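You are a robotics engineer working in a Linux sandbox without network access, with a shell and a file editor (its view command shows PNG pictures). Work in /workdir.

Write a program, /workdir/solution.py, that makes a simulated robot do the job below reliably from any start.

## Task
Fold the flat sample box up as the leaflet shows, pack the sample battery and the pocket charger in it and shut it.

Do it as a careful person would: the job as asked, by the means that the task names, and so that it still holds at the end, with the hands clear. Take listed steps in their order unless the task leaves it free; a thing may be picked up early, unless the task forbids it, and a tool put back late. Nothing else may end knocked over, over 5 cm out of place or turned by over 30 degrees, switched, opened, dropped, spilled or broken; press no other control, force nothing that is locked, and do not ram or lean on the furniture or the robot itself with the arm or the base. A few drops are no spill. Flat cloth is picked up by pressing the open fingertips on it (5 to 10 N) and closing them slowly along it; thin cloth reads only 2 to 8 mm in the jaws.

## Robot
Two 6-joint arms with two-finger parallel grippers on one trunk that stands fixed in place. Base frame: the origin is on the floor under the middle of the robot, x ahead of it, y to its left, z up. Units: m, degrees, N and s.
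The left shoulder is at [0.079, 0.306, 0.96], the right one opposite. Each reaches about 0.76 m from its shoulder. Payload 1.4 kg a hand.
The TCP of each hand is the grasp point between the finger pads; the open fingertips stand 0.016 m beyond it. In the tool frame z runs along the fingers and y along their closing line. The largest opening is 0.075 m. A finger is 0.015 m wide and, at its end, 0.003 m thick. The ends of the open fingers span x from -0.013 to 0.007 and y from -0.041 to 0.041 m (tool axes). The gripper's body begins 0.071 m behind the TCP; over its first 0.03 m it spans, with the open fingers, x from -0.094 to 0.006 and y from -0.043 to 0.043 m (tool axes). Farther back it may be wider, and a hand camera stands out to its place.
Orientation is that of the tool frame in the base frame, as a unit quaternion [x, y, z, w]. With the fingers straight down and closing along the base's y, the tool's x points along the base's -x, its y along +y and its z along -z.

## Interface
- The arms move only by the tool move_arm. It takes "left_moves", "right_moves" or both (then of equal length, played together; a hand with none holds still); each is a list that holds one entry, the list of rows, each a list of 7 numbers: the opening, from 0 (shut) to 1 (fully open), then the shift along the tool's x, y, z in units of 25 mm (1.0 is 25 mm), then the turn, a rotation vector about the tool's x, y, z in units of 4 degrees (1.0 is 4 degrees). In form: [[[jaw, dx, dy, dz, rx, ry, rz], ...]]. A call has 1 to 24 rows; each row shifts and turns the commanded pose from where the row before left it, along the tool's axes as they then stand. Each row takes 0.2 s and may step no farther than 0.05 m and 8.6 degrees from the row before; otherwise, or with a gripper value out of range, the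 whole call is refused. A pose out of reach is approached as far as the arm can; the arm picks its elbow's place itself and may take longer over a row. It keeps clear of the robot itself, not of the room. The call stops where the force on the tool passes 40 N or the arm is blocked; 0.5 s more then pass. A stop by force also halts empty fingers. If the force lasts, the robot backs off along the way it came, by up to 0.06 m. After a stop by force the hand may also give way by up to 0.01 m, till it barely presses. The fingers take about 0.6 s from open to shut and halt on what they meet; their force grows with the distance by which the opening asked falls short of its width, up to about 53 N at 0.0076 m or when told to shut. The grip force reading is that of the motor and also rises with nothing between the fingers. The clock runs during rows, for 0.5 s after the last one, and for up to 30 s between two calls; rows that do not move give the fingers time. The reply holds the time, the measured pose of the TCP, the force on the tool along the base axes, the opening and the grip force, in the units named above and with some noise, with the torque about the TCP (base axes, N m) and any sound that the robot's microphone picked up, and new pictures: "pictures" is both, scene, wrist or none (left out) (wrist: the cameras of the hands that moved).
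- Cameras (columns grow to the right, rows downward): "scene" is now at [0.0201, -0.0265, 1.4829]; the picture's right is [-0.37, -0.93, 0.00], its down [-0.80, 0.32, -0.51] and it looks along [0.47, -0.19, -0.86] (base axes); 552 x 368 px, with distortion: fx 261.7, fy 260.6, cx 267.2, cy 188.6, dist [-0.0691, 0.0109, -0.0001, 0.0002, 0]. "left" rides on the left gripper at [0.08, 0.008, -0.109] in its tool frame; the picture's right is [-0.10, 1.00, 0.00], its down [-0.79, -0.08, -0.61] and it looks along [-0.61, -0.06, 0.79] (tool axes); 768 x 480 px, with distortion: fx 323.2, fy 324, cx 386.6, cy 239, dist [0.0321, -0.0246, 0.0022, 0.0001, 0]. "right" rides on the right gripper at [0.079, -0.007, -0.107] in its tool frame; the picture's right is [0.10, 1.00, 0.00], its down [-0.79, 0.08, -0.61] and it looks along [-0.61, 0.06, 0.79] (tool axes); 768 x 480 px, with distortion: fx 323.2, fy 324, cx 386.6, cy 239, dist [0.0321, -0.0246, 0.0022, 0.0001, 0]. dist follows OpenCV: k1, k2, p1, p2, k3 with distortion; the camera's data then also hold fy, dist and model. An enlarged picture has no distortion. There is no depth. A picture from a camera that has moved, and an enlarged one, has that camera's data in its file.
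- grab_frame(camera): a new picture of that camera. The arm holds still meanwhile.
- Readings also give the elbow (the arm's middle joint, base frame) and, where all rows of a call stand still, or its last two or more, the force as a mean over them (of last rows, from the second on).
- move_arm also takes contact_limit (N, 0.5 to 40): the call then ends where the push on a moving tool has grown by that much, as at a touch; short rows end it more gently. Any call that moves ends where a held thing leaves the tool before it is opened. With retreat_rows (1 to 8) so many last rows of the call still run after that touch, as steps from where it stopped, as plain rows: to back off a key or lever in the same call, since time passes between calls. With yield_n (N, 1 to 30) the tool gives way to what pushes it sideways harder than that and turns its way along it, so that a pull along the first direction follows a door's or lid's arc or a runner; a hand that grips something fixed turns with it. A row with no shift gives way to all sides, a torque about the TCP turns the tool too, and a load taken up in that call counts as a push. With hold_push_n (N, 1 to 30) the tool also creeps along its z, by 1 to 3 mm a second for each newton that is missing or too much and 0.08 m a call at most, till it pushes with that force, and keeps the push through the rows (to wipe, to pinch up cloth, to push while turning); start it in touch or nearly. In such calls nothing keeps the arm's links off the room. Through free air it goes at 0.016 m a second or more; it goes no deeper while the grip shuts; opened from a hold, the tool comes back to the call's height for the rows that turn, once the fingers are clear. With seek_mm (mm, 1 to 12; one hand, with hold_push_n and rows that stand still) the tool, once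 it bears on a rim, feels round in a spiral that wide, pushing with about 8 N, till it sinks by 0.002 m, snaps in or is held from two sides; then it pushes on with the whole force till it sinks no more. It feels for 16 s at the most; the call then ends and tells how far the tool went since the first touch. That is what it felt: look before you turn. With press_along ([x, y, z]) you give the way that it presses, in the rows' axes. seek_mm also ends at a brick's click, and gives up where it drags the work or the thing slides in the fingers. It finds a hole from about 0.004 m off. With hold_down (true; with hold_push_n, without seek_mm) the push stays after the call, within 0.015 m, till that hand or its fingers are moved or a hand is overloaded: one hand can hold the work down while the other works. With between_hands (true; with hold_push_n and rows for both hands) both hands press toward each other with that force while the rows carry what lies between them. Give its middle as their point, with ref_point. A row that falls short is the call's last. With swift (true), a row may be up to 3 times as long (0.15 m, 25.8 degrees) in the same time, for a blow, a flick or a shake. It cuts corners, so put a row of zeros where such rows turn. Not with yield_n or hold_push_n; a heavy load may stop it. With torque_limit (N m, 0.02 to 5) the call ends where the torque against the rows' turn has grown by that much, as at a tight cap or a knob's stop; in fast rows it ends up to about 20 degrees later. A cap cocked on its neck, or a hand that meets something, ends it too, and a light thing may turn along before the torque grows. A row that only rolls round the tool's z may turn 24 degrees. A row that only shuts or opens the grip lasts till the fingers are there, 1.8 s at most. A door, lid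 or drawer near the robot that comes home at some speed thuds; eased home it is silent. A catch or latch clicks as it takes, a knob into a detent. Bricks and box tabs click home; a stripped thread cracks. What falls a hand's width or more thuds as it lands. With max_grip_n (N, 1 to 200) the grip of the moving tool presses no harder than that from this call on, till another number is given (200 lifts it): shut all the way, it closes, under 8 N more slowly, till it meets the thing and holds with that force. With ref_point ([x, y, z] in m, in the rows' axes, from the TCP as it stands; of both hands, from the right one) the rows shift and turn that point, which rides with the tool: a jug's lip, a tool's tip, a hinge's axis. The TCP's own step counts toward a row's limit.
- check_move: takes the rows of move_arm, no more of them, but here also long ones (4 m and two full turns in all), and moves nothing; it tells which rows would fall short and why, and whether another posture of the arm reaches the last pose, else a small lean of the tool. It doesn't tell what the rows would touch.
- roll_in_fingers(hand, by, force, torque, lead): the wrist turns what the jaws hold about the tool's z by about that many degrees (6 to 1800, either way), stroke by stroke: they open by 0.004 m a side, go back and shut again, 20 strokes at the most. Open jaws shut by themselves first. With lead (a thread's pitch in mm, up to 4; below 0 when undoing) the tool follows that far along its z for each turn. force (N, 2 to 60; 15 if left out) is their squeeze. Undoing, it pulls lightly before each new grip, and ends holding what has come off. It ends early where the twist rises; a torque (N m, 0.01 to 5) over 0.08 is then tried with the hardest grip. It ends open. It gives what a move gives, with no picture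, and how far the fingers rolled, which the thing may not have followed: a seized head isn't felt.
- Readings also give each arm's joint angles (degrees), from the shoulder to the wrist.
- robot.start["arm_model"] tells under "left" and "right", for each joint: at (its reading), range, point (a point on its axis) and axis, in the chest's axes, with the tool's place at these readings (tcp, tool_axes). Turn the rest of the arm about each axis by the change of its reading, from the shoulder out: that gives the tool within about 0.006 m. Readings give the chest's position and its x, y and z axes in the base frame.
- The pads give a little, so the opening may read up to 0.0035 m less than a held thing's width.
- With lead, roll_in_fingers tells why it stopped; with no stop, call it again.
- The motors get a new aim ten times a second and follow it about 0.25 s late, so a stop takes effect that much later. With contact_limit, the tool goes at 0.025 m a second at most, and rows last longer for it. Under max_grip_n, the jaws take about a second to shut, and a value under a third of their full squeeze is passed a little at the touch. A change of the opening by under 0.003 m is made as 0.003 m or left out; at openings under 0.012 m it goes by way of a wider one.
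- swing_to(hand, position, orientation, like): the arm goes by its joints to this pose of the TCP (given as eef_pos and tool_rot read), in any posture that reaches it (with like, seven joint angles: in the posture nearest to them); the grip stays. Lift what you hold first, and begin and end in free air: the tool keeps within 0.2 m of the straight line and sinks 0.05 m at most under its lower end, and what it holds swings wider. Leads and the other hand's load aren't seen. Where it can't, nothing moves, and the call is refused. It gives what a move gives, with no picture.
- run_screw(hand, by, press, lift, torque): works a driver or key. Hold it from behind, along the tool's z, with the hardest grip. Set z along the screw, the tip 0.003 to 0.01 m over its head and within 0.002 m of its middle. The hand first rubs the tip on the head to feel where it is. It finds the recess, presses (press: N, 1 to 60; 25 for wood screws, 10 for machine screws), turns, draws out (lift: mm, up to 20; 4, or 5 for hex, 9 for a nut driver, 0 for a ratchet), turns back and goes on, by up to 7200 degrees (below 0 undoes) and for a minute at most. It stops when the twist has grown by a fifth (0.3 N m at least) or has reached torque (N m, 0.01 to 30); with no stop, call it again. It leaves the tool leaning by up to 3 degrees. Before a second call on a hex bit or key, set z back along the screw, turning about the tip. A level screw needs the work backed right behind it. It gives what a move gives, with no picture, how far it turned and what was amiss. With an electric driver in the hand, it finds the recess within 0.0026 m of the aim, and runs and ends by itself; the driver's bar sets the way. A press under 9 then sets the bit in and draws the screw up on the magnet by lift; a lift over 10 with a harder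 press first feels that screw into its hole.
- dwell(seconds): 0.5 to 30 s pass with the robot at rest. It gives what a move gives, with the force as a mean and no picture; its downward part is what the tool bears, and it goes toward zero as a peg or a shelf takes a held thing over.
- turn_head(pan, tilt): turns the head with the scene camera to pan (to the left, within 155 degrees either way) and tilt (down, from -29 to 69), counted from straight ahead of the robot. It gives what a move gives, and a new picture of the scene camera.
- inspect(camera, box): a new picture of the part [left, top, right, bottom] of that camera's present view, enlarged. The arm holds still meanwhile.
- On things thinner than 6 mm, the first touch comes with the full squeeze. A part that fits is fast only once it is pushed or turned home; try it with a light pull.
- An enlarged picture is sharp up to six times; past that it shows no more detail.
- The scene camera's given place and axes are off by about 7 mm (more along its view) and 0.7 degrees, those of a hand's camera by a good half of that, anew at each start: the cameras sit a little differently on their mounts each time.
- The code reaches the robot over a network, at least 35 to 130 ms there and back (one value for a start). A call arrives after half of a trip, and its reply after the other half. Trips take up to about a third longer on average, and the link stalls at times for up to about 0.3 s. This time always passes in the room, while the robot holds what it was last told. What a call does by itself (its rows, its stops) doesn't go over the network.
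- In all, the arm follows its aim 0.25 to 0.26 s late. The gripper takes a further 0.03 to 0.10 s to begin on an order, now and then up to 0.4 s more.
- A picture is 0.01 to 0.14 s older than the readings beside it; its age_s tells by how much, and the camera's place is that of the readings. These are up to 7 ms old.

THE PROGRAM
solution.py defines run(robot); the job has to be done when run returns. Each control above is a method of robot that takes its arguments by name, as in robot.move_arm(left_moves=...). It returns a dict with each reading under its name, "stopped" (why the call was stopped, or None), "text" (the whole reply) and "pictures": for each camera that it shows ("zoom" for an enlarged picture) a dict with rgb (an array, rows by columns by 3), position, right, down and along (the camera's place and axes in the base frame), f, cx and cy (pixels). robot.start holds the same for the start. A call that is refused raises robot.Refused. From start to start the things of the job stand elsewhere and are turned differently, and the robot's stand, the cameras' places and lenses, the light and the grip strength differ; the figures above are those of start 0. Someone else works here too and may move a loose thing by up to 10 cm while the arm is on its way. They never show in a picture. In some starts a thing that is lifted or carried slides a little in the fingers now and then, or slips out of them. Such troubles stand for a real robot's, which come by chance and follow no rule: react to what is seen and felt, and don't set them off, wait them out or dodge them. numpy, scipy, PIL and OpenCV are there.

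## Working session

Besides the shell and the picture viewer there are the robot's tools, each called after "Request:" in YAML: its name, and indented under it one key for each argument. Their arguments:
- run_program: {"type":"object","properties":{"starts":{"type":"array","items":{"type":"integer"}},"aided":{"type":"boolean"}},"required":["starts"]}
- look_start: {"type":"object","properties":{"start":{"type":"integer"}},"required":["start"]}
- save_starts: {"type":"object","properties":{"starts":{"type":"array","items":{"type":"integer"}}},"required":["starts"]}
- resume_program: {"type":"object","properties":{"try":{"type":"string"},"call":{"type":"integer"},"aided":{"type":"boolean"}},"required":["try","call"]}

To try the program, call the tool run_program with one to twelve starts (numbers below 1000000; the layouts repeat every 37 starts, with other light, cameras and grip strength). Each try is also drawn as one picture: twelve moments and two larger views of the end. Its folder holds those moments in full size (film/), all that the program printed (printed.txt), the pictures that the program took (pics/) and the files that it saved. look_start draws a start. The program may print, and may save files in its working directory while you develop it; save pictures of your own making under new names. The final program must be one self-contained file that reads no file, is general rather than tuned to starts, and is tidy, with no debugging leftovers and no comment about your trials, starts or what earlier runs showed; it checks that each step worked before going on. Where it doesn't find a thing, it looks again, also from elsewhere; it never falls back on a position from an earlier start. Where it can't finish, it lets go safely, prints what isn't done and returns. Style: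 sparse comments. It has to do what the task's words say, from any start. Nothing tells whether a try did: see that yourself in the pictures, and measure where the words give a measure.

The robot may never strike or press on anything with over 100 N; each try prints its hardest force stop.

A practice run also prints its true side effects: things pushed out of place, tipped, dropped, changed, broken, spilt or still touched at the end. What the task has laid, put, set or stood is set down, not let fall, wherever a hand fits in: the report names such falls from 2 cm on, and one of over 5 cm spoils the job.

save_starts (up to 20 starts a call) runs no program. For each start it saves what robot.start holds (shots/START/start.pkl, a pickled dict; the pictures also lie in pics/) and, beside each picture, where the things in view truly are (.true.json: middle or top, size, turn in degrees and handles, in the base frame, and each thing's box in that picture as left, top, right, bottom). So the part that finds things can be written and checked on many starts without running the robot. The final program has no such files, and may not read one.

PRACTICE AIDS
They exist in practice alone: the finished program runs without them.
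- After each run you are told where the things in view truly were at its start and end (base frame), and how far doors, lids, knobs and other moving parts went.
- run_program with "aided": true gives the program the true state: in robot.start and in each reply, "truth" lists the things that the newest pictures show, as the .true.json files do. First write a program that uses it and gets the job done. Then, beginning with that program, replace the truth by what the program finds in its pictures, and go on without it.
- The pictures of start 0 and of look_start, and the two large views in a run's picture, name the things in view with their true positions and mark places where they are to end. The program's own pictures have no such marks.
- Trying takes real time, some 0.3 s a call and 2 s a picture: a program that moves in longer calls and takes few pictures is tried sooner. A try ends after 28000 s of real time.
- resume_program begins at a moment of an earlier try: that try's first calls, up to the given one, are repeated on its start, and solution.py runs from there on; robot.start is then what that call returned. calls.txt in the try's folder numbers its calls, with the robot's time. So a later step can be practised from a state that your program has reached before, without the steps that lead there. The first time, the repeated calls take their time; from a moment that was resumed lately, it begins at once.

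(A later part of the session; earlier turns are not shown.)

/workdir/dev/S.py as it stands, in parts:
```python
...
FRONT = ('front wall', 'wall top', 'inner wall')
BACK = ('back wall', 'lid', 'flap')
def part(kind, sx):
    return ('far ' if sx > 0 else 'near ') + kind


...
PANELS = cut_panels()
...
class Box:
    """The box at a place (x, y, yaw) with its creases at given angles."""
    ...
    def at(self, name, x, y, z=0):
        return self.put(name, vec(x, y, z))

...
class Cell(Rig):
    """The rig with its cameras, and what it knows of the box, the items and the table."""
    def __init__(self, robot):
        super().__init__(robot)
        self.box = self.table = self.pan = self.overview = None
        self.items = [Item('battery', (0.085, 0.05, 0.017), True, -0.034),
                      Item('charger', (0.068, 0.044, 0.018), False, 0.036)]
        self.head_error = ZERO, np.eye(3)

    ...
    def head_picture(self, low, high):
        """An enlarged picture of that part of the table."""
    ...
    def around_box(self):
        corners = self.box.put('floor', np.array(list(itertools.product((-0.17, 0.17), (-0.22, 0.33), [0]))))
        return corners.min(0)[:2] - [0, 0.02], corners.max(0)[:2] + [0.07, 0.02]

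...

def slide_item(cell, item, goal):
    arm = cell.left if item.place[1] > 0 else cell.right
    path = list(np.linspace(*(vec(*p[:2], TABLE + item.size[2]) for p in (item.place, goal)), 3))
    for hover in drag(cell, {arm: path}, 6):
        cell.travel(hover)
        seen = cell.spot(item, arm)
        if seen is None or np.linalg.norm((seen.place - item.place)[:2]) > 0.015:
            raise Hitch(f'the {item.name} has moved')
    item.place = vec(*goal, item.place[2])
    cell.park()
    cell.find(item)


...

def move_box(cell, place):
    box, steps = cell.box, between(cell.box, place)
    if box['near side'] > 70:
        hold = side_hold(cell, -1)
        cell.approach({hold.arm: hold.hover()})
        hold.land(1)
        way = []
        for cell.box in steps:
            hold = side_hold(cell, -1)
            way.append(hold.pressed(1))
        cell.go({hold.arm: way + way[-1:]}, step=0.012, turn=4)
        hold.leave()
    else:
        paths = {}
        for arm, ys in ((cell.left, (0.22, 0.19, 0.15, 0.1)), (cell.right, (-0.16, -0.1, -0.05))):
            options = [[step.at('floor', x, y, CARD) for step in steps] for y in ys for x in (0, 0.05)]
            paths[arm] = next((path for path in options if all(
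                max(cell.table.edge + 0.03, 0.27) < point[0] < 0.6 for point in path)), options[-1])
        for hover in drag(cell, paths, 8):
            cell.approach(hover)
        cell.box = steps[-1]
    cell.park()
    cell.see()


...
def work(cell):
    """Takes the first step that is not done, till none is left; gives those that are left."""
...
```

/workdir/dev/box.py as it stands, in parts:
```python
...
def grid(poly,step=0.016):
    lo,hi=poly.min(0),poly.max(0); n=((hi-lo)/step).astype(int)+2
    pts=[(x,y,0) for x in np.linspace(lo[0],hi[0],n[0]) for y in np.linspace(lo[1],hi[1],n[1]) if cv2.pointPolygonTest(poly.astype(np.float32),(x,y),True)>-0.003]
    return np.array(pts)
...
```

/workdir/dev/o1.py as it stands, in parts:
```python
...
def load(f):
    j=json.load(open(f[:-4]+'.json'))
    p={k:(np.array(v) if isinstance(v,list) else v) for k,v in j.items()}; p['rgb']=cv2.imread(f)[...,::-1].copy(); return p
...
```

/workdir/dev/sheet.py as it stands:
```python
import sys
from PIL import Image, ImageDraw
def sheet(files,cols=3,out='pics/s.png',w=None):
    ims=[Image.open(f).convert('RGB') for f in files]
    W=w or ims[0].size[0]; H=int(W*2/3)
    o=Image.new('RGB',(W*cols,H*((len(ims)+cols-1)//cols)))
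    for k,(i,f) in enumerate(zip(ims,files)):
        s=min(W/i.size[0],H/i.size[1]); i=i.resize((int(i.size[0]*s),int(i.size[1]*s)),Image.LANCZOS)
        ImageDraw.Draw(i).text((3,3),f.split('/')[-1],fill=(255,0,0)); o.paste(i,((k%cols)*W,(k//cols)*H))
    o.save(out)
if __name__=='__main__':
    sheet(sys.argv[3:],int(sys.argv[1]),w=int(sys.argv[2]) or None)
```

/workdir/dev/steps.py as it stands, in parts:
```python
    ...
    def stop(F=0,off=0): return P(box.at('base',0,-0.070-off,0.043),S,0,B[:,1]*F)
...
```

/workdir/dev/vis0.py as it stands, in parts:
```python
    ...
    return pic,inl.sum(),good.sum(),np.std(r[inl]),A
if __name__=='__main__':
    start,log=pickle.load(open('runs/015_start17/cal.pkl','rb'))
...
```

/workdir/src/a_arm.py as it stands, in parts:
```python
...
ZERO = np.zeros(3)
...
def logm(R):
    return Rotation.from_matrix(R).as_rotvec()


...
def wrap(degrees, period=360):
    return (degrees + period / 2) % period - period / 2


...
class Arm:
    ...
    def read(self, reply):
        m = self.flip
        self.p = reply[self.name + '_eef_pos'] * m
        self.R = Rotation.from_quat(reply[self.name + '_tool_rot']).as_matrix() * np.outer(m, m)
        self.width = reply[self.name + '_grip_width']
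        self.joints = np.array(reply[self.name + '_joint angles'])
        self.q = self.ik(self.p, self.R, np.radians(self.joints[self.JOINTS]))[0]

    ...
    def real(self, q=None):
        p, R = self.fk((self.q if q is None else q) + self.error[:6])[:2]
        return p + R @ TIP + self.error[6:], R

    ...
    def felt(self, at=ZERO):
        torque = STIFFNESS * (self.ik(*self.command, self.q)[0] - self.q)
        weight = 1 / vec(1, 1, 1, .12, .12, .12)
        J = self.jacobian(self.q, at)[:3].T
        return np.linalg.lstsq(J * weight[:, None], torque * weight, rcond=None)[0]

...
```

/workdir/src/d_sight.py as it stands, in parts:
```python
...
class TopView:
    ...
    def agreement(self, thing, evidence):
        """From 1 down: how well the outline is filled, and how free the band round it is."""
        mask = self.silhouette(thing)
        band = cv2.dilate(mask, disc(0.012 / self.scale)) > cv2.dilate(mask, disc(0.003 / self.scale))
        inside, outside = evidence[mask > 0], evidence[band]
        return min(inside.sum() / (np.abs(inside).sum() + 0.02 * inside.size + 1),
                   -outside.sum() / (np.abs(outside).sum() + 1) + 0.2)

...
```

View /workdir/start0/pics/000_scene.png

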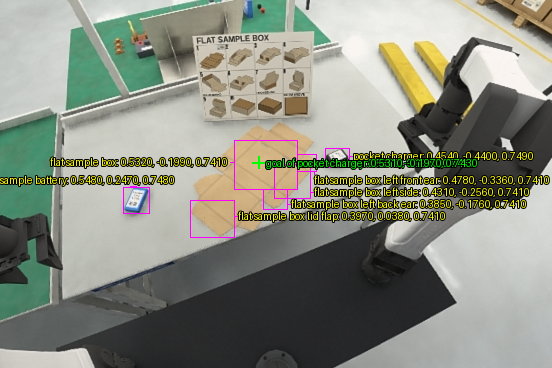

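```bash
cd /workdir && cat dev/aid.py dev/hook.py; cat dev/dry.py; ls runs/042_start5 | head -20; tail -30 runs/042_start5/calls.txt; python3 - <<'P'
import json,glob
f=sorted(glob.glob('shots/5/pics/*scene*.true.json'))[0]
print(json.dumps(json.load(open(f)))[:3000])
P
```

```text
HALF=[(0,-.1892),(.032,-.1892),(.034,-.1924),(.062,-.1924),(.064,-.1892),(.0812,-.1892),(.0837,-.1316),(.088,-.1265),(.090,-.124),(.133,-.124),(.1428,-.104),(.1428,-.0643),(.1445,-.0643),(.1445,.0643),(.1428,.0643),(.1428,.104),(.133,.124),(.090,.124),(.0863,.1256),(.0824,.132),(.0915,.1335),(.103,.142),(.1155,.158),(.131,.185),(.131,.222),(.0824,.241),(.0824,.2487),(.0768,.2487),(.0654,.2978),(0,.2978)]
OUT=np.array(HALF+[(-x,y) for x,y in HALF[-2:0:-1]])
def samples(poly,step=0.004,trim=0.003):
    P=[];N=[]
    for a,b in zip(poly,np.roll(poly,-1,0)):
        L=np.linalg.norm(b-a)
        if L<0.009: continue
        t=(b-a)/L
        for u in np.linspace(trim,L-trim,max(2,int(L/step))): P.append(a+t*u);N.append([t[1],-t[0]])
    return np.array(P),np.array(N)
P2,N2=samples(OUT)
P3=np.c_[P2,0*P2[:,0]+0.003];N3=np.c_[N2,0*N2[:,0]]
def moved(pic,x):
    R=Rot.from_rotvec(x[3:]).as_matrix(); q=dict(pic)
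    q['position']=np.array(pic['position'])+x[:3]
    for k in ('right','down','along'): q[k]=R@pic[k]
    return q
def fitcam(pic,O,B,draw=None):
    im=pic['rgb'].astype(np.float32); c=cv2.GaussianBlur(im[...,0]-im[...,2],(0,0),0.7); g=im.mean(2)
    W=O+P3@B.T; Nw=N3@B.T; H,Wd=c.shape
    for reach in (45,30,20,12,8,5,4,3,3):
        d=W-pic['position']; z=d@pic['along']
        uv=project(pic,W); n=project(pic,W+0.001*Nw)-uv; t=project(pic,W+0.001*np.cross(Z,Nw))-uv
        t/=np.linalg.norm(t,axis=1)[:,None]; m=np.c_[t[:,1],-t[:,0]]; m*=np.sign((m*n).sum(1))[:,None]
        ok=(z>0.03)&(np.hypot(d@pic['right'],d@pic['down'])<1.5*z)&(uv[:,0]>4)&(uv[:,0]<Wd-5)&(uv[:,1]>4)&(uv[:,1]<H-5)
        s=np.arange(-reach-2,reach+2.01,0.5); Q=uv[ok,None]+m[ok,None]*s[:,None]
        pr=map_coordinates(c,[Q[...,1],Q[...,0]],order=1,mode='nearest'); gr=map_coordinates(g,[Q[...,1],Q[...,0]],order=1,mode='nearest')
        e=pr[:,:-4]-pr[:,4:]; k=np.clip(np.argmax(e*(1-0.3*np.abs(s[2:-2])/reach),1),1,e.shape[1]-2); i=np.arange(len(k))
        a,b,cc=e[i,k-1],e[i,k],e[i,k+1]; off=s[2:-2][k]+0.25*np.clip((a-cc)/np.minimum(a-2*b+cc,-1e-6),-2,2)
        far=map_coordinates(g,(uv[ok]+m[ok]*(off+7)[:,None]).T[::-1],order=1,mode='nearest')
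        good=(b>18)&(far>90)
        facing=(Nw[ok]*d[ok]).sum(1)<0
        J=np.stack([((project(moved(pic,np.eye(6)[j]*1e-4),W[ok])-uv[ok])*m[ok]).sum(1)/1e-4 for j in range(6)],1)
        x=np.zeros(6)
        for _ in range(6):
            r=off-J@x; w=good*np.where(facing,0.3,1)/(1+(r/(reach/4))**2)**2
            A=J.T@(J*w[:,None])+np.diag([1,1,1,.04,.04,.04])*(reach*40)**2
            x=np.linalg.solve(A,J.T@(w*off))
        pic=moved(pic,x)
    inl=good&(np.abs(r)<1.5)
    if draw:
        o=pic['rgb'][...,::-1].copy()
        for p,k in zip(project(pic,W[ok]),inl): cv2.circle(o,(int(round(p[0])),int(round(p[1]))),1,(0,200,0) if k else (0,0,255),-1)
        cv2.imwrite(draw,o)
    A=J.T@(J*w[:,None])
    return pic,inl.sum(),good.sum(),np.std(r[inl]),A

def arr(pic): return {k:(np.array(v) if isinstance(v,(list,tuple)) else v) for k,v in pic.items()}
def axes(pic): return np.c_[pic['right'],pic['down'],pic['along']]
def ray(pic,uv):
    K=np.array([[pic['f'],0,pic['cx']],[0,pic.get('fy',pic['f']),pic['cy']],[0,0,1.]])
    n=cv2.undistortPoints(np.asarray(uv,float).reshape(-1,1,2),K,np.array(pic.get('dist',[0.]*5),float)).reshape(-1,2)
    return np.c_[n,np.ones(len(n))]@axes(pic).T
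def apexes(pic,a,S,w):
    out=[]
    g=pic['rgb'].astype(np.float32).max(2)
    for sy in (-1,1):
        u,v=project(pic,a+S@[0.003,sy*(w/2+0.0015),0.016]).round().astype(int)
        win=cv2.resize(cv2.GaussianBlur(g[v-40:v+50,u-40:u+40],(0,0),0.6),None,fx=4,fy=4,interpolation=cv2.INTER_CUBIC)
        lo,hi=np.percentile(win[-40:],12),np.percentile(win[:120],40)
        if hi<lo+50: return None
        n,lab,st,_=cv2.connectedComponentsWithStats((win<(lo+hi)/2).astype(np.uint8))
        k=np.bincount(lab[-1],minlength=n)[1:].argmax()+1; y,x=np.nonzero(lab==k); top=y<y.min()+14
        if y.min()<10 or not 100<top.sum()<450: return None
        out.append([(x[top].mean()+0.5)/4-0.5+u-40,(y[top].mean()+0.5)/4-0.5+v-40])
    return np.array(out)
def tipseen(r,h):
    pic=arr(r['pictures'][h]); a=np.array(r[h+'_eef_pos']);S=Rot.from_quat(r[h+'_tool_rot']).as_matrix(); w=r[h+'_grip_width']
    uv=apexes(pic,a,S,w)
    if uv is None: return None
    d=ray(pic,uv)@S; c=np.array([0.08,0.008 if h=='left' else -0.008,-0.109])
    t=np.linalg.lstsq(np.c_[-d[0],d[1]],[0,w+0.003,0],rcond=None)[0]
    t=t.mean()*0+1/np.linalg.norm(d,axis=1)*np.linalg.norm([0.003-c[0],0,0.016-c[2]])/np.linalg.norm((d/np.linalg.norm(d,axis=1)[:,None])[:,[0,2]],axis=1)
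    P=d*t[:,None]; s=(w+0.003)/(P[1,1]-P[0,1])
    return c+s*P.mean(0),(P[1]-P[0])*s

def boxpose(r):
    for t in r['truth']:
        if t['name']=='flat sample box':
            O=np.array(t['centre']);O[2]=0.74; return O,rot(Z,t['yaw'])
def tell(r,tag=''):
    out=[]
    for t in r.get('truth',[]):
        n=t['name'].replace('flat sample box','').strip()
        if n=='': out.insert(0,f"box {t['centre']} yaw {t['yaw']} tilt {t.get('tilt')}")
        elif 'now' in t and abs(t['now'])>0.4: out.append(f"{n}={t['now']}")
    print('  T',tag,'; '.join(out))
def measure(g,h,O,B):
    a=g.arm[h]; pic=arr(g.last['pictures'][h]); p,R=a.real(); D=R@a.R.T
    guess=dict(pic); guess['position']=p-R@(TIP+a.eye)+D@(pic['position']-a.p)
    for k in ('right','down','along'): guess[k]=D@pic[k]
    q,n,good,sd,A=fitcam(guess,O,B); E=axes(q)@axes(guess).T
    tip=q['position']+E@(p-guess['position']); M=np.eye(6); M[:3,3:]=-np.cross(tip-q['position'],np.eye(3)).T
    return tip,E@R,M@np.linalg.inv(A+1e-3*np.eye(6))@M.T*0.16,n,good
def park(g,h): return P([0.33,0.31*g.arm[h].side,0.97],tool(-70*g.arm[h].side,10),0)
def calibrate(g,O,B):
    for h in HANDS:
        a=g.arm[h]; sg=a.side; shots=[]
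        for d,az,tilt in (((-0.05,0.14,0.07),-30,0),((-0.08,0.04,0.06),-75,30),((0.06,0.03,0.07),-60,15)):
            g.go(**{h:g.swing(h,P(vec(O[0]+d[0],O[1]+0.04+sg*d[1],TABLE+d[2]),tool(sg*az,tilt),1))},pictures='wrist',step=0.045)
            t=tipseen(g.last,h)
            if t is not None: shots.append(t[0]-vec(.0059,-.0004,.0144)); a.eye=np.median(shots,0)
            tip,R,C,n,good=measure(g,h,O,B); e=a.learn(tip,R,C)
            print('cal',h,n,good,(e[:3]*1e3).round(1),np.degrees(e[3:]).round(1),(a.eye*1e3).round(1))
        g.go(**{h:g.swing(h,park(g,h))},step=0.045)
def begin(robot):
    g=Rig(robot); g.go(left=park(g,'left'),right=park(g,'right'),max_grip_n=15)
    O,B=boxpose(robot.turn_head(pan=0,tilt=60)); calibrate(g,O,B)
    for h in HANDS: print('CAL',repr(h),':',(g.arm[h].err.round(5).tolist(),g.arm[h].eye.round(5).tolist()))
    return g,O,B
def state(g,h,O,B,tag='',at=(0,0,0)):
    a=g.arm[h]; p,R=a.real(); print(tag,h[0],'tip mm',((p+R@np.array(at)-O)@B*1e3).round(1),'F',(a.felt(at)@B).round(1),'w',a.width)
def snap(g,tag='',zoom=None):
    if zoom is None: r=g.robot.grab_frame(camera='scene')
    else: r=g.robot.inspect(camera='scene',box=zoom)
    tell(r,tag); return r
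def check(g,L,Rr,tag=''):
    out=[];Bs=[]
    for h,w in zip(HANDS,(L,Rr)):
        a=g.arm[h]; q,e=a.solve(w.tip,w.R); b=balls(a,q,(w.jaw or 0)*0.075); Bs.append(b)
        out.append(f"{h[0]} e{e*1e3:.0f} q{np.degrees(q).round().astype(int)} trunk {trunk_gap(b)*1e3:.0f} tab {table_gap(b)*1e3:.0f}")
    print(tag,*out,'gap %.0f'%(gap(*Bs)*1e3))
class Fake:
    def __init__(s,k=17):
        import pickle; s.start=pickle.load(open(f'/workdir/shots/{k}/start.pkl','rb'))
CAL={11:{'left' : ([0.01869, 0.0062, -0.00123, 0.00591, 0.0675, 0.041, 0.0027, 0.00044, 0.00134], [0.00257, 0.00194, 0.00338]),'right' : ([-0.00386, 0.02506, -0.0131, 0.0785, 0.00256, 0.04954, 0.01434, -0.00312, 0.00259], [-0.00108, -0.00271, 0.00658])}}
LOG=[]
def logged(g):
    import pickle; take=g.take
    def t(r):
        take(r); LOG.append((r['t'],{h:{k:getattr(a,k) for k in ('cmd','aim','jaw','err','eye','cov')} for h,a in g.arm.items()},getattr(g,'box',None) and vars(g.box)))
        pickle.dump(LOG,open('rig.pkl','wb')); return r
    g.take=t; return g
def resume(robot,run):
    import pickle,glob
    g=logged(Rig(robot)); t,st,b=[x for x in pickle.load(open(glob.glob(f'/workdir/runs/{run:03d}_*/rig.pkl')[0],'rb')) if x[0]<=robot.start['t']+0.3][-1]
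    for h in HANDS: vars(g.arm[h]).update(st[h])
    return g,see(g,b and Box(b['O'],b['B'],**b['ang']),'resumed')
def drag(g,h,p,R,d,press=8):
    a=g.arm[h]; F=vec(0,0,-press)
    g.go(**{h:[P(p+Z*0.015,R,0),P(p,R),P(p,R,force=F),P(p,R,force=F)]},step=0.02)
    p=a.real()[0]; u=unit(d); f=0.45*press
    g.go(**{h:[P(p,R,force=F+u*f),P(p+d,R,force=F+u*f),P(p+d,R,force=F+u*f)]},step=0.008)
    print('dragged',a.real()[0]-p,a.felt())
    p=a.real()[0]; g.go(**{h:[P(p,R,force=F),P(p,R),P(p+Z*0.03,R)]})
def quick(robot,k):
    g=logged(Rig(robot))
    for h in HANDS: g.arm[h].err,g.arm[h].eye=map(np.array,CAL[k][h])
    g.travel(left=park(g,'left'),right=park(g,'right'))
    return (g,*boxpose(robot.turn_head(pan=0,tilt=60)))
CAL[5]={'left' : ([0.01616, 0.00193, 0.00139, 0.05837, 0.05271, -0.05082, 0.01667, -0.00101, -0.00146], [-0.00067, 0.00159, 0.0007]),'right' : ([0.00549, 0.00595, 0.0016, 0.0173, -0.00784, 0.0251, 0.00736, -0.00255, 0.00187], [0.00093, 0.00045, 0.00018])}
def brief(g,h,O,B,tag='',at=(0,0,0)):
    a=g.arm[h]; p,R=a.real(); r=g.robot.grab_frame(camera='scene')
    s=' '.join(f"{t['name'][16:]}={t['now']}" for t in r['truth'] if abs(t.get('now',0))>1.5)
    b=[f"{t['centre']} {t['yaw']} {t['tilt']}" for t in r['truth'] if t['name']=='flat sample box']
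    print(tag,((p+R@np.array(at)-O)@B*1e3).round(1),'F',(a.felt(at)@B).round(1),*b,s); return r
NAMES={'front wall':'front','wall top':'top','inner wall':'inner','back wall':'back','lid':'lid','lid flap':'flap'}
for k,n in (('-','left'),('+','right')): NAMES.update({n+' side':'side'+k,n+' front ear':'fear'+k,n+' back ear':'bear'+k,n+' lid wing':'wing'+k})
QUIET=set()
def see(g,box=None,tag=None,cams=('scene',)):
    truth=sum((g.robot.grab_frame(camera=c)['truth'] for c in cams),[]); box=box.bent({}) if box else Box(vec(0,0,0),np.eye(3)); tilt='?'; seen=set()
    for t in truth:
        n=t['name'][16:]
        if t['name']=='flat sample box': box.O=vec(*t['centre'][:2],TABLE); box.B=rot(Z,t['yaw']); tilt=t['tilt']
        elif n in NAMES: box.ang[NAMES[n]]=t['now']; seen.add(NAMES[n])
    if tag is not None: print(tag,'|',box.O[:2].round(3),round(np.degrees(logm(box.B)[2])),tilt,' '.join(f'{k}{v:.0f}' for k,v in box.ang.items() if abs(v)>1.5 and k in seen and k not in QUIET))
    g.things=box.cloud(); g.box=box
    return box
def where(g,h,box,at):
    a=g.arm[h]; p,R=a.real(); return f"{((p+R@at-box.O)@box.B*1e3).round().astype(int)} F{(a.felt(at)@box.B).round(1)}"
import pickle
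np.set_printoptions(precision=3,suppress=True,linewidth=200)
def run(robot):
    g=Rig(robot)
    def err(): return [(((a.p-a.command[0])*1e3).round().tolist(),np.degrees(logm(a.R@a.command[1].T)).round(1).tolist()) for a in g.arms]
    try: g.reset_commands()
    except Hitch as e: print('reset',e)
    print(err()); g.park(); print(err())
    r=g.call('turn_head',pan=0,tilt=60); pickle.dump((robot.start['arm_model'],dict(r)),open('parked.pkl','wb'))
from plan import *
exec(open('/workdir/dev/steps.py').read())
class Rb:
    def dwell(s,**k): pass
    def inspect(s,**k): pass
class Dry(Rig):
    def __init__(s,k=5):
        super().__init__(Fake(k)); s.robot=Rb(); s.last={'text':''}; s.n=0; s.box=None; s.verbose=False
        for h in HANDS: a=s.arm[h]; w=park(s,h); a.aim=a.q=a.qc=a.solve(w.tip,w.R)[0]; a.cmd=a.fk(a.q)[:2]; a.jaw=0; a.p,a.R=a.cmd
    def go(s,left=None,right=None,step=0.04,turn=8,pictures=None,**kw):
        tr={}
        for h,way in zip(HANDS,(left,right)):
            a=s.arm[h]; T=[(a.aim,a.qc,a.jaw)]
            for w in ([] if not way else way if isinstance(way,list) else [way]):
                n=len(s.rows(a,[w],step,turn)); qc=a.ik(*a.cmd,a.aim)[0]; q0,c0,_=T[-1]
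                T+=[(q0+(a.aim-q0)*u,c0+(qc-c0)*u,a.jaw) for u in np.arange(1,n+1)/n]; a.qc=qc
            tr[h]=T; a.q=a.aim; a.p,a.R=a.fk(a.q)[:2]; a.width=a.jaw*0.075
        n=max(map(len,tr.values())); m=dict(gap=1,cgap=1,trunk=1,table=1,lim=999,off=0,xmax=0)
        for i in range(1,n):
            S=[]
            for h in HANDS:
                a=s.arm[h]; q,c,j=tr[h][min(i,len(tr[h])-1)]; A,C=balls(a,q,j*.075),balls(a,c,j*.075); S.append((A,C))
                if len(tr[h])>1:
                    m['trunk']=min(m['trunk'],trunk_gap(A),trunk_gap(C)); m['table']=min(m['table'],table_gap(A)); m['off']=max(m['off'],np.linalg.norm(a.fk(q)[0]-a.fk(c)[0]))
                    m['lim']=min(m['lim'],np.degrees(min((c-a.lim[:,0]).min(),(a.lim[:,1]-c).min()))/1e3); m['xmax']=max(m['xmax'],(A[:,0]+A[:,3])[A[:,2]-A[:,3]<1.02].max(initial=0))
            m['gap']=min(m['gap'],gap(S[0][0],S[1][0])); m['cgap']=min(m['cgap'],gap(S[0][1],S[1][1]))
        s.n+=1; warn=m['gap']<0.012 or m['cgap']<0.012 or m['trunk']<0.015 or m['table']<0.012 or m['lim']<0.003 or m['off']>0.08
        if warn or s.verbose: print('!' if warn else ' ',s.n,''.join(h[0] for h in HANDS if len(tr[h])>1),n-1,' '.join(f'{k}{v*1e3:.0f}' for k,v in m.items()))
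def see(g,box=None,tag=None,cams=0): g.things=box.cloud(); return box
def where(*a): return ''
O=vec(0.386,-0.048,0.74);B=np.eye(3)
calls.txt
film
film.png
pics
printed.txt
rig.pkl
solution.py
424 696.0 s grab_frame
425 697.3 s move_arm
426 697.4 s grab_frame
427 698.4 s move_arm
428 698.5 s grab_frame
429 699.5 s move_arm
430 699.6 s grab_frame
431 700.6 s move_arm
432 700.7 s grab_frame
433 701.5 s move_arm
434 701.6 s grab_frame
435 702.8 s move_arm
436 702.9 s grab_frame
437 704.5 s move_arm
438 704.6 s grab_frame
439 706.9 s move_arm
440 707.0 s grab_frame
441 708.4 s move_arm
442 708.5 s grab_frame
443 710.5 s move_arm
444 710.6 s grab_frame
445 712.8 s move_arm
446 712.9 s grab_frame
447 715.3 s move_arm
448 715.4 s grab_frame
449 719.7 s move_arm
450 723.1 s move_arm
451 733.7 s dwell
452 733.8 s grab_frame
453 733.9 s inspect
{"time_s": 0.0, "things": [{"name": "flat sample box", "centre": [0.386, -0.048, 0.741], "size": [0.173, 0.133, 0.003], "yaw": 0.0, "tilt": 0, "foot_top_z": [0.74, 0.743], "box": [284, 152, 335, 211]}, {"name": "sample battery", "centre": [0.291, 0.3, 0.748], "size": [0.05, 0.085, 0.017], "yaw": 130.0, "tilt": 0, "foot_top_z": [0.74, 0.757], "box": [171, 176, 199, 209]}, {"name": "flat sample box inside", "top": [0.386, -0.047, 0.743], "size": [0.146, 0.096], "yaw": 0.0}, {"name": "pocket charger", "centre": [0.467, -0.303, 0.749], "size": [0.044, 0.068, 0.018], "yaw": -81.0, "tilt": 0, "foot_top_z": [0.74, 0.758], "box": [389, 155, 409, 178]}, {"name": "flat sample box left lid wing", "centre": [0.282, 0.141, 0.741], "handles": [[0.262, 0.155, 0.741]], "moves": "turns", "axis": [0.0, 1.0, 0.0], "pivot": [0.304, 0.138, 0.741], "now": 0.0, "shut_open": [90.0, 0.0], "box": [223, 195, 261, 214]}, {"name": "flat sample box lid", "centre": [0.386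, 0.138, 0.741], "moves": "turns", "axis": [1.0, 0.0, 0.0], "pivot": [0.386, 0.076, 0.741], "now": -0.0, "shut_open": [90.0, 0.0], "box": [221, 146, 272, 200]}, {"name": "flat sample box left back ear", "centre": [0.27, 0.044, 0.741], "handles": [[0.282, 0.067, 0.741]], "moves": "turns", "axis": [1.0, 0.0, 0.0], "pivot": [0.27, 0.015, 0.741], "now": 0.0, "shut_open": [90.0, 0.0], "box": [261, 203, 285, 224]}, {"name": "flat sample box lid flap", "centre": [0.386, 0.224, 0.741], "handles": [[0.385, 0.241, 0.741]], "moves": "turns", "axis": [1.0, 0.0, 0.0], "pivot": [0.386, 0.199, 0.741], "now": -0.0, "shut_open": [90.0, 0.0], "box": [205, 147, 233, 192]}, {"name": "flat sample box back wall", "centre": [0.386, 0.047, 0.741], "moves": "turns", "axis": [1.0, 0.0, 0.0], "pivot": [0.386, 0.018, 0.741], "now": -0.0, "shut_open": [90.0, 0.0], "box": [263, 149, 291, 205]}, {"name": "flat sample box right lid wing", "centre": [0.489, 0.141, 0.741], "handles": [[0.51, 0.156, 0.741]], "moves": "turns", "axis": [0.0, -1.0, 0.0], "pivot": [0.468, 0.138, 0.741], "now": 0.0, "shut_open": [90.0, 0.0], "box": [235, 135, 270, 150]}, {"name": "flat sample box left side", "centre": [0.27, -0.049, 0.741], "moves": "turns", "axis": [0.0, 1.0, 0.0], "pivot": [0.299, -0.049, 0.741], "now": -0.0, "shut_open": [90.0, 0.0], "box": [282, 205, 331, 231]}, {"name": "flat sample box right back ear", "centre": [0.501, 0.044, 0.741], "handles": [[0.497, 0.067, 0.741]], "moves": "turns", "axis": [1.0, 0.0, 0.0], "pivot": [0.502, 0.015, 0.741], "now": 0.0, "shut_open": [90.0, 0.0], "box": [273, 136, 295, 151]}, {"name": "flat sample box right side", "centre": [0.502, -0.048, 0.741], "moves": "turns", "axis": [0.0, -1.0, 0.0], "pivot": [0.472, -0.048, 0.741], "now": -0.0, "shut_open": [90.0, 0.0], "box": [292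, 137, 335, 158]}, {"name": "flat sample box left front ear", "centre": [0.271, -0.141, 0.741], "handles": [[0.282, -0.164, 0.741]], "moves": "turns", "axis": [-1.0, 0.0, 0.0], "pivot": [0.27, -0.112, 0.741], "now": -0.0, "shut_open": [90.0,
```

```bash
cd /workdir && cat > dev/hook.py <<'P'
import pickle, glob, time, traceback, os
np.set_printoptions(precision=3, suppress=True, linewidth=200)
class Dev:
    n = 0; t = 0; truth = {}; states = {}; looks = []; trace = False; stop = None; shots = False; out = open('log.txt', 'w')
def log(*a):
    print(f'[{Dev.n} {Dev.t:.0f}s]', *a, file=Dev.out, flush=True)
def true_box(cell):
    t = Dev.truth.get('flat sample box')
    if not t: return None
    m = cell.arms[0].flip[1]; far, near = ('right', 'left') if m > 0 else ('left', 'right')
    ang = {}
    for n, v in Dev.truth.items():
        k = n[16:].replace('lid wing', 'wing').replace('lid flap', 'flap').replace(far, 'far').replace(near, 'near')
        if n.startswith('flat sample box') and k in PANELS and 'now' in v: ang[k] = v['now']
    return Box((t['centre'][0], t['centre'][1] * m, t['yaw'] if m > 0 else wrap(180 - t['yaw'])), ang)
def short(n): return ''.join(w[0] for w in n.split()) if ' ' in n else n
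ORDER = [part('side', 1), part('side', -1), part('front ear', 1), part('front ear', -1), *FRONT, part('back ear', 1), part('back ear', -1), *BACK, part('wing', 1), part('wing', -1)]
SH = dict(zip(ORDER, 'S+ S- FE+ FE- fr top in BE+ BE- bk lid flap W+ W-'.split()))
def tell(cell, est=True):
    t, b = true_box(cell), cell.box
    if t is None: return f'est {b.place} ' + ' '.join(f'{SH[k]}{b[k]:.0f}' for k in ORDER if abs(b[k]) > 1.5)
    d = b.place - t.place; tilt = Dev.truth['flat sample box'].get('tilt')
    return (f'box {t.place[0]:.3f} {t.place[1]:.3f} {t.place[2]:.0f} err({d[0]*1e3:.0f},{d[1]*1e3:.0f},{wrap(d[2]):.1f})' + (f' TILT{tilt}' if tilt else '') + ' '
        + ' '.join(f'{SH[k]}{t[k]:.0f}' + (f'(est {b[k]:.0f})' if est and abs(b[k] - t[k]) > 4 else '') for k in ORDER if max(abs(t[k]), abs(b[k]) * est) > 1.5))
def patch(owner, name):
    def deco(f):
        old = owner[name] if isinstance(owner, dict) else getattr(owner, name)
        new = lambda *a, **k: f(old, *a, **k)
        owner.__setitem__(name, new) if isinstance(owner, dict) else setattr(owner, name, new)
    return deco
@patch(Rig, 'call')
def _(old, s, control, **k):
    Dev.n += 1
    r = old(s, control, **k); Dev.t = r.get('t', Dev.t)
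    if r.get('pictures') or control == 'start':
        for t in r.get('truth', []): Dev.truth[t['name']] = t
    if r.get('heard'): log('heard', r['heard'])
    if r.get('stopped'): log('STOPPED', r['stopped'], '|', r['text'][:300].replace('\n', ' '))
    return r
@patch(Rig, 'go')
def _(old, s, ways, **k):
    import sys
    who = sys._getframe(2).f_code.co_name
    if Dev.trace and who not in ('travel', 'let_go') and (Dev.trace is True or who in Dev.trace):
        n = max(map(len, ways.values())); each = Dev.shots
        for i in range(0, n, each or n):
            old(s, {a: (w + w[-1:] * n)[:n][i:i + (each or n)] for a, w in ways.items()}, **k)
            s.head_picture(*s.around_box())
            t = true_box(s) or s.box; txt = ''
            for a, w in ways.items():
                p = w[min(len(w), i + (each or n)) - 1]; tip, R = a.real()
                txt += f" {'L' if a is s.left else 'R'}{((tip + R @ p.at - t.at('floor', 0, 0)) @ t.B * 1e3).round().astype(int)}d{((tip + R @ p.at - p.tip - p.R @ p.at) @ t.B * 1e3).round().astype(int)}F{(a.felt(p.at) @ t.B).round().astype(int)}w{a.width*1e3:.1f}"
            log('   ', who, min(n, i + (each or n)), txt, '|', tell(s, False))
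    else: old(s, ways, **k)
@patch(Cell, 'see')
def _(old, s, *groups):
    t0 = time.time(); before = s.box
    try: old(s, *groups)
    finally: log('see', tell(s), f'{time.time()-t0:.0f}s')
@patch(TopView, 'fit')
def _(old, s, box, loose, groups=()):
    b = old(s, box, loose, groups); a = s.agreement(b, s.card)
    if a < 0.88: log('agreement %.2f' % a)
    t = true_box(Dev.cell)
    pickle.dump(dict(picture=Dev.picture.__dict__, low=s.low, high=s.grid[-1, -1], before=(box.place, box.angles), loose=loose, groups=groups, after=(b.place, b.angles), truth=t and (t.place, t.angles)), open(f'look{Dev.n:04d}.pkl', 'wb'))
    return b
@patch(TopView, '__init__')
def _(old, s, picture, *a):
    Dev.picture = picture; old(s, picture, *a)
@patch(Cell, 'find')
def _(old, s, item):
    old(s, item); t = Dev.truth.get({'battery': 'sample battery', 'charger': 'pocket charger'}[item.name]); m = s.arms[0].flip[1]
    e = t and (item.place - (t['centre'][0], t['centre'][1] * m, (t['yaw'] + 90) * m))
    if t is None or item.place is None or Dev.truth.get('last' + item.name) != t['centre'] or abs(e[:2]).max() > 0.006:
        log('find', item.name, item.place, t and f"err({e[0]*1e3:.0f},{e[1]*1e3:.0f},{wrap(e[2], 180):.0f}) z{t['centre'][2]} tilt{t['tilt']}")
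    if t: Dev.truth['last' + item.name] = t['centre']
@patch(Arm, 'learn')
def _(old, s, tip, R, noise):
    p, S = s.real(); n = s.sightings; old(s, tip, R, noise)
    log('learn', s.name, ((tip - p) * 1e3).round(1), np.degrees(logm(R @ S.T)).round(1), 'mount', (np.median(s.mounts or [ZERO], 0) * 1e3).round(1), len(s.mounts), '' if s.sightings > n else 'REJECTED')
@patch(Hitch, '__init__')
def _(old, s, *a):
    log('HITCH', a, ' < '.join(f'{f.name}:{f.lineno}' for f in traceback.extract_stack()[-3:-10:-1] if f.name not in ('<lambda>', '_')))
@patch(globals(), 'attempt')
def _(old, cell, action):
    Dev.cell = cell
    if cell.table is not None and getattr(action, '__name__', '') == 'act':
        keep = {k: v for k, v in vars(cell).items() if k not in ('robot', 'overview', 'pan')}
        Dev.states[Dev.n] = plain(keep); pickle.dump(Dev.states, open('states.pkl', 'wb'))
        step = next(c.cell_contents for c in action.__closure__ if isinstance(c.cell_contents, Step))
        log('=====', step.name)
        if Dev.stop and Dev.stop(step): raise Finished
    old(cell, action)
class Finished(Exception): pass
def plain(v):
    import io
    class P(pickle.Pickler):
        def persistent_id(s, o): return o.__name__ if isinstance(o, type) and o.__name__ in globals() and globals()[o.__name__] is o else None
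        def reducer_override(s, o):
            if type(o).__name__ in ('Arm', 'Box', 'Item', 'Table'): return object.__new__, (type(o),), dict(vars(o))
            return NotImplemented
    f = io.BytesIO(); P(f).dump(v); return f.getvalue()
def unplain(b):
    import io
    class U(pickle.Unpickler):
        def persistent_load(s, n): return globals()[n]
    return U(io.BytesIO(b)).load()
for _n in ('slide_item', 'move_box'):
    @patch(globals(), _n)
    def _(old, cell, *a, _n=_n):
        log(_n, *[getattr(x, 'name', x) for x in a]); old(cell, *a)
def revive(robot, number, call):
    cell = Cell.__new__(Cell); cell.robot = robot; cell.pan = cell.overview = None
    vars(cell).update(unplain(pickle.load(open(glob.glob(f'/workdir/runs/{number:03d}_*/states.pkl' if isinstance(number, int) else f'/workdir/runs/{number}/states.pkl')[0], 'rb'))[call]))
    Dev.n = call; Dev.cell = cell
    return cell
RESUME = None
real_run = run
def run(robot):
    t0 = time.time()
    try:
        if RESUME:
            cell = revive(robot, *RESUME); print(work(cell))
        else: real_run(robot)
    except Finished: pass
    except Exception: log(traceback.format_exc()); print(traceback.format_exc()[-600:])
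    log('END', f'{time.time()-t0:.0f}s real'); print('END', tell(Dev.cell), Dev.n, 'calls')
P
./build "Dev.stop=lambda s: 'ear' in s.name" && python3 -c "
import sys; sys.path.insert(0,'/workdir'); import solution"; rm -f log.txt
```

```text
(no output)
```

Request:
run_program:
  starts: [5]
  aided: true

```text
start 5: the program ran to its end; ended at 117 s after 73 calls; force stops 0; side effects: none; picture: runs/044_start5/film.png
truly, at the start (base frame, m): flat sample box middle [0.386, -0.048, 0.741], turned 0.0 degrees; sample battery middle [0.291, 0.3, 0.748], turned 130.0 degrees; flat sample box inside top [0.386, -0.047, 0.743], turned 0.0 degrees; pocket charger middle [0.467, -0.303, 0.749], turned -81.0 degrees; flat sample box left lid wing middle [0.282, 0.141, 0.741], turned to 0.0 degrees (shut 90.0, open 0.0); flat sample box lid middle [0.386, 0.138, 0.741], turned to -0.0 degrees (shut 90.0, open 0.0); flat sample box left back ear middle [0.27, 0.044, 0.741], turned to 0.0 degrees (shut 90.0, open 0.0); flat sample box lid flap middle [0.386, 0.224, 0.741], turned to -0.0 degrees (shut 90.0, open 0.0); flat sample box back wall middle [0.386, 0.047, 0.741], turned to -0.0 degrees (shut 90.0, open 0.0); flat sample box right lid wing middle [0.489, 0.141, 0.741], turned to 0.0 degrees (shut 90.0, open 0.0); flat sample box left side middle [0.27, -0.049, 0.741], turned to -0.0 degrees (shut 90.0, open 0.0); flat sample box right back ear middle [0.501, 0.044, 0.741], turned to 0.0 degrees (shut 90.0, open 0.0); flat sample box right side middle [0.502, -0.048, 0.741], turned to -0.0 degrees (shut 90.0, open 0.0); flat sample box left front ear middle [0.271, -0.141, 0.741], turned to -0.0 degrees (shut 90.0, open 0.0); flat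 sample box front wall middle [0.386, -0.144, 0.741], turned to -0.0 degrees (shut 90.0, open 0.0); flat sample box inner wall middle [0.386, -0.208, 0.741], turned to -0.0 degrees (shut 90.0, open 0.0)
truly, at the end (base frame, m): flat sample box middle [0.386, -0.048, 0.742], turned 0.0 degrees; sample battery middle [0.308, 0.364, 0.748], turned 130.0 degrees; flat sample box inside top [0.386, -0.047, 0.743], turned 0.0 degrees; pocket charger middle [0.467, -0.303, 0.749], turned -81.0 degrees; flat sample box inner wall middle [0.386, -0.209, 0.742], turned to -0.0 degrees (shut 90.0, open 0.0); flat sample box lid flap middle [0.386, 0.224, 0.741], turned to 0.0 degrees (shut 90.0, open 0.0); flat sample box wall top middle [0.386, -0.177, 0.742], turned to -0.0 degrees (shut 90.0, open 0.0); flat sample box left front ear middle [0.271, -0.141, 0.742], turned to 0.0 degrees (shut 90.0, open 0.0); flat sample box front wall middle [0.386, -0.144, 0.742], turned to 0.0 degrees (shut 90.0, open 0.0); flat sample box left lid wing middle [0.283, 0.141, 0.742], turned to 0.2 degrees (shut 90.0, open 0.0)
truly, parts that move: flat sample box left lid wing turns from 90 (shut) to 0 (open) degrees: 0 at the start, 0 to 0.2 on the way, 0.2 at the end; flat sample box lid turns from 90 (shut) to 0 (open) degrees: -0 at the start, -0 to -0 on the way, -0 at the end; flat sample box left back ear turns from 90 (shut) to 0 (open) degrees: 0 at the start, 0 to 0 on the way, 0 at the end; flat sample box lid flap turns from 90 (shut) to 0 (open) degrees: -0 at the start, -0 to -0 on the way, 0 at the end; flat sample box back wall turns from 90 (shut) to 0 (open) degrees: -0 at the start, -0 to -0 on the way, -0 at the end; flat sample box right lid wing turns from 90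 (shut) to 0 (open) degrees: 0 at the start, 0 to 0 on the way, 0 at the end; flat sample box left side turns from 90 (shut) to 0 (open) degrees: -0 at the start, -0 to 0.2 on the way, 0.2 at the end; flat sample box right back ear turns from 90 (shut) to 0 (open) degrees: 0 at the start, 0 to 0 on the way, 0 at the end
END box 0.386 -0.048 0 err(-1,-9,0.6) S+-0(est 73) 73 calls
```

```bash
cd /workdir && cat runs/044_start5/log.txt; cat runs/044_start5/printed.txt | head; ls runs/044_start5 runs/044_start5/pics | head -60; wc -l runs/044_start5/calls.txt
```

```text
[6 6s] see box 0.386 -0.048 0 err(-1,-9,0.6)  1s
[9 6s] find battery [ 0.287  0.291 40.   ] err(-4,-9,0) z0.748 tilt0
[11 6s] find charger [ 0.466 -0.312 11.5  ] err(-1,-9,2) z0.749 tilt0
[12 6s] ===== the calibration
[15 10s] learn left [3.8 1.9 0.4] [ 4.1  1.3 -3.4] mount [-0.7  0.7  1.1] 1 
[18 13s] learn left [ 1.3  1.4 -2.9] [ 0.9 -0.5  0.2] mount [-1.   0.8  1.2] 2 
[22 21s] learn right [  0.2 -13.2   2. ] [-0.1  1.6 -1. ] mount [0.9 0.6 0.2] 1 
[25 24s] learn right [-2.9  0.6 -2.2] [-0.3  0.3  0.1] mount [0.9 0.6 0.2] 1 
[27 28s] see box 0.386 -0.048 0 err(-1,-9,0.6)  1s
[27 28s] ===== the calibration
[28 28s] find battery [ 0.288  0.291 40.   ] err(-3,-9,0) z0.748 tilt0
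[28 28s] slide_item battery [0.304 0.356]
[35 42s] find battery [ 0.304  0.355 40.   ] err(-4,-9,0) z0.748 tilt0
[36 42s] find charger [ 0.466 -0.312  7.75 ] err(-1,-9,-1) z0.749 tilt0
[40 50s] learn left [-0.1  2.  -0.7] [ 0.1 -0.   0. ] mount [-1.2  0.7  1.1] 3 
[43 53s] learn left [ 0.3 -0.2 -0.5] [ 0.3  0.1 -0.2] mount [-1.   0.2  1.1] 4 
[46 57s] learn left [-1.2 -1.7  0.3] [-0.2 -0.1 -0.2] mount [-1.   0.2  1.1] 4 
[50 65s] learn right [ 1.   2.7 -1.7] [0.1 0.2 0.2] mount [ 0.6  0.  -0.2] 2 
[53 68s] learn right [-2.  -0.7  2. ] [ 0.3 -0.1 -0.1] mount [ 0.9 -0.5 -0.2] 3 
[56 72s] learn right [0.3 0.5 0.4] [-0.4 -0.1  0.1] mount [ 1.  -0.5 -0.2] 4 
[58 76s] see box 0.386 -0.048 0 err(-1,-10,0.6)  1s
[58 76s] ===== the far side
[59 76s] find battery [ 0.304  0.356 40.375] err(-4,-8,0) z0.748 tilt0
[60 76s] find charger [ 0.467 -0.313  8.125] err(-0,-10,-1) z0.749 tilt0
[73 117s] see box 0.386 -0.048 0 err(-1,-9,0.6) S+-0(est 73) 1s
[73 117s] ===== the near side
[73 117s] END 102s real
END box 0.386 -0.048 0 err(-1,-9,0.6) S+-0(est 73) 73 calls
runs/044_start5:
calls.txt
film
film.png
log.txt
look0006.pkl
look0027.pkl
look0058.pkl
look0073.pkl
pics
printed.txt
solution.py
states.pkl

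runs/044_start5/pics:
000_left.json
000_left.png
000_right.json
000_right.png
000_scene.json
000_scene.png
004_scene.json
004_scene.png
005_zoom.json
005_zoom.png
006_zoom.json
006_zoom.png
007_zoom.json
007_zoom.png
008_zoom.json
008_zoom.png
009_zoom.json
009_zoom.png
010_zoom.json
010_zoom.png
011_zoom.json
011_zoom.png
012_zoom.json
012_zoom.png
014_zoom.json
014_zoom.png
015_left.json
015_left.png
018_zoom.json
018_zoom.png
019_left.json
019_left.png
023_zoom.json
023_zoom.png
024_right.json
024_right.png
027_zoom.json
027_zoom.png
028_right.json
028_right.png
030_zoom.json
030_zoom.png
031_zoom.json
031_zoom.png
034_left.json
73 runs/044_start5/calls.txt
```

```bash
cd /workdir && ls runs/044_start5/pics | tail -4; python3 dev/sheet.py 1 800 runs/044_start5/pics/073_zoom.png
```

```text
074_zoom.json
074_zoom.png
087_zoom.json
087_zoom.pngTraceback (most recent call last):
  File "/workdir/dev/sheet.py", line 12, in <module>
    sheet(sys.argv[3:],int(sys.argv[1]),w=int(sys.argv[2]) or None)
    ~~~~~^^^^^^^^^^^^^^^^^^^^^^^^^^^^^^^^^^^^^^^^^^^^^^^^^^^^^^^^^^
  File "/workdir/dev/sheet.py", line 4, in sheet
    ims=[Image.open(f).convert('RGB') for f in files]
         ~~~~~~~~~~^^^
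    fp = builtins.open(filename, "rb")
FileNotFoundError: [Errno 2] No such file or directory: 'runs/044_start5/pics/073_zoom.png'
```

View /workdir/pics/s.png

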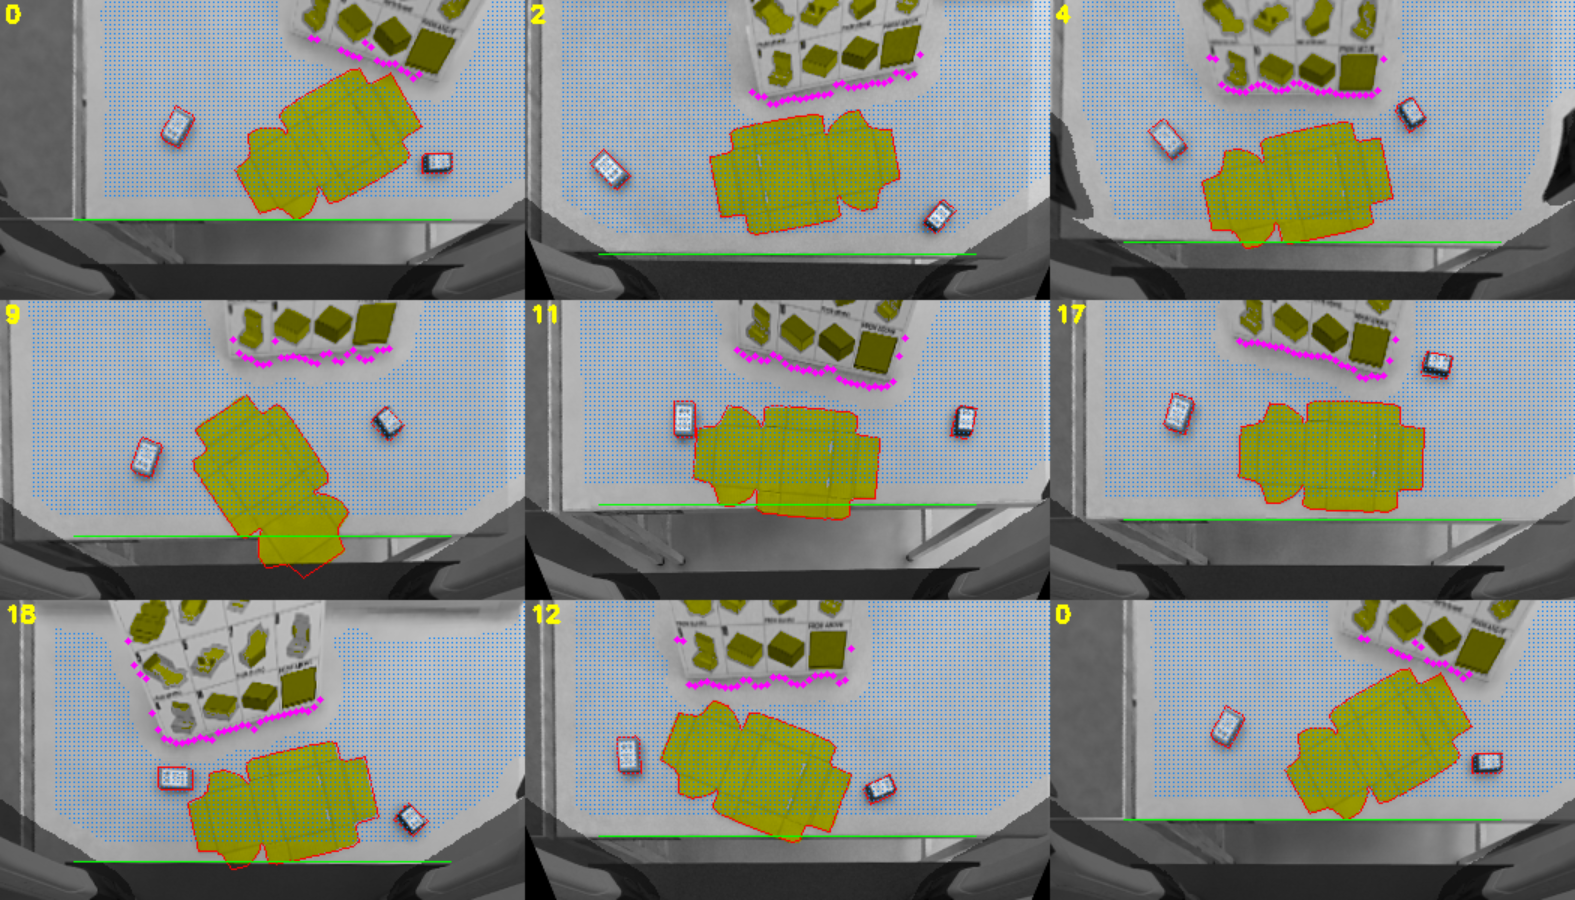

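View /workdir/runs/044_start5/pics/087_zoom.png

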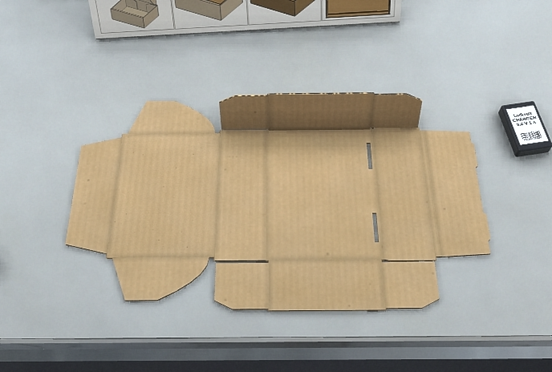

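```bash
cd /workdir && cat runs/044_start5/pics/087_zoom.json; tail -16 runs/044_start5/calls.txt
```

```text
{"position": [0.0248, -0.0, 1.4825], "right": [-0.0002, -1.0, 0.0], "down": [-0.8658, 0.0002, -0.5004], "along": [0.5004, -0.0001, -0.8658], "f": 683.2, "cx": 274.0, "cy": 142.3, "age_s": 0.016}58 76.4 s inspect
59 76.6 s inspect
60 76.7 s inspect
61 81.5 s move_arm
62 88.2 s move_arm
63 88.3 s inspect
64 90.8 s move_arm
65 93.2 s move_arm
66 98.6 s move_arm
67 99.5 s move_arm
68 103.0 s dwell
69 105.1 s move_arm
70 107.3 s move_arm
71 112.0 s move_arm
72 116.8 s move_arm
73 116.9 s inspect
```

```bash
cd /workdir && python3 - <<'P'
s=open('dev/hook.py').read()
s=s.replace("""        for t in r.get('truth', []): Dev.truth[t['name']] = t
""","""        for t in r.get('truth', []): Dev.truth[t['name']] = t
    if control == 'move_arm':
        for n in [n for n in Dev.truth if n.startswith('flat sample box ')]: del Dev.truth[n]
""")
s=s.replace("    ang = {}\n","    ang = {k: np.nan for k in PANELS if k != 'floor'}\n")
s=s.replace("""' '.join(f'{SH[k]}{t[k]:.0f}' + (f'(est {b[k]:.0f})' if est and abs(b[k] - t[k]) > 4 else '') for k in ORDER if max(abs(t[k]), abs(b[k]) * est) > 1.5))""",
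"""' '.join(f'{SH[k]}~{b[k]:.0f}' if np.isnan(t[k]) else f'{SH[k]}={t[k]:.0f}' + (f'(est {b[k]:.0f})' if est and abs(b[k] - t[k]) > 4 else '') for k in ORDER if abs(t[k]) > 1.5 or abs(b[k]) * est > 1.5))""")
open('dev/hook.py','w').write(s)
P
./build "RESUME=(44,73)"
```

```text
(no output)
```

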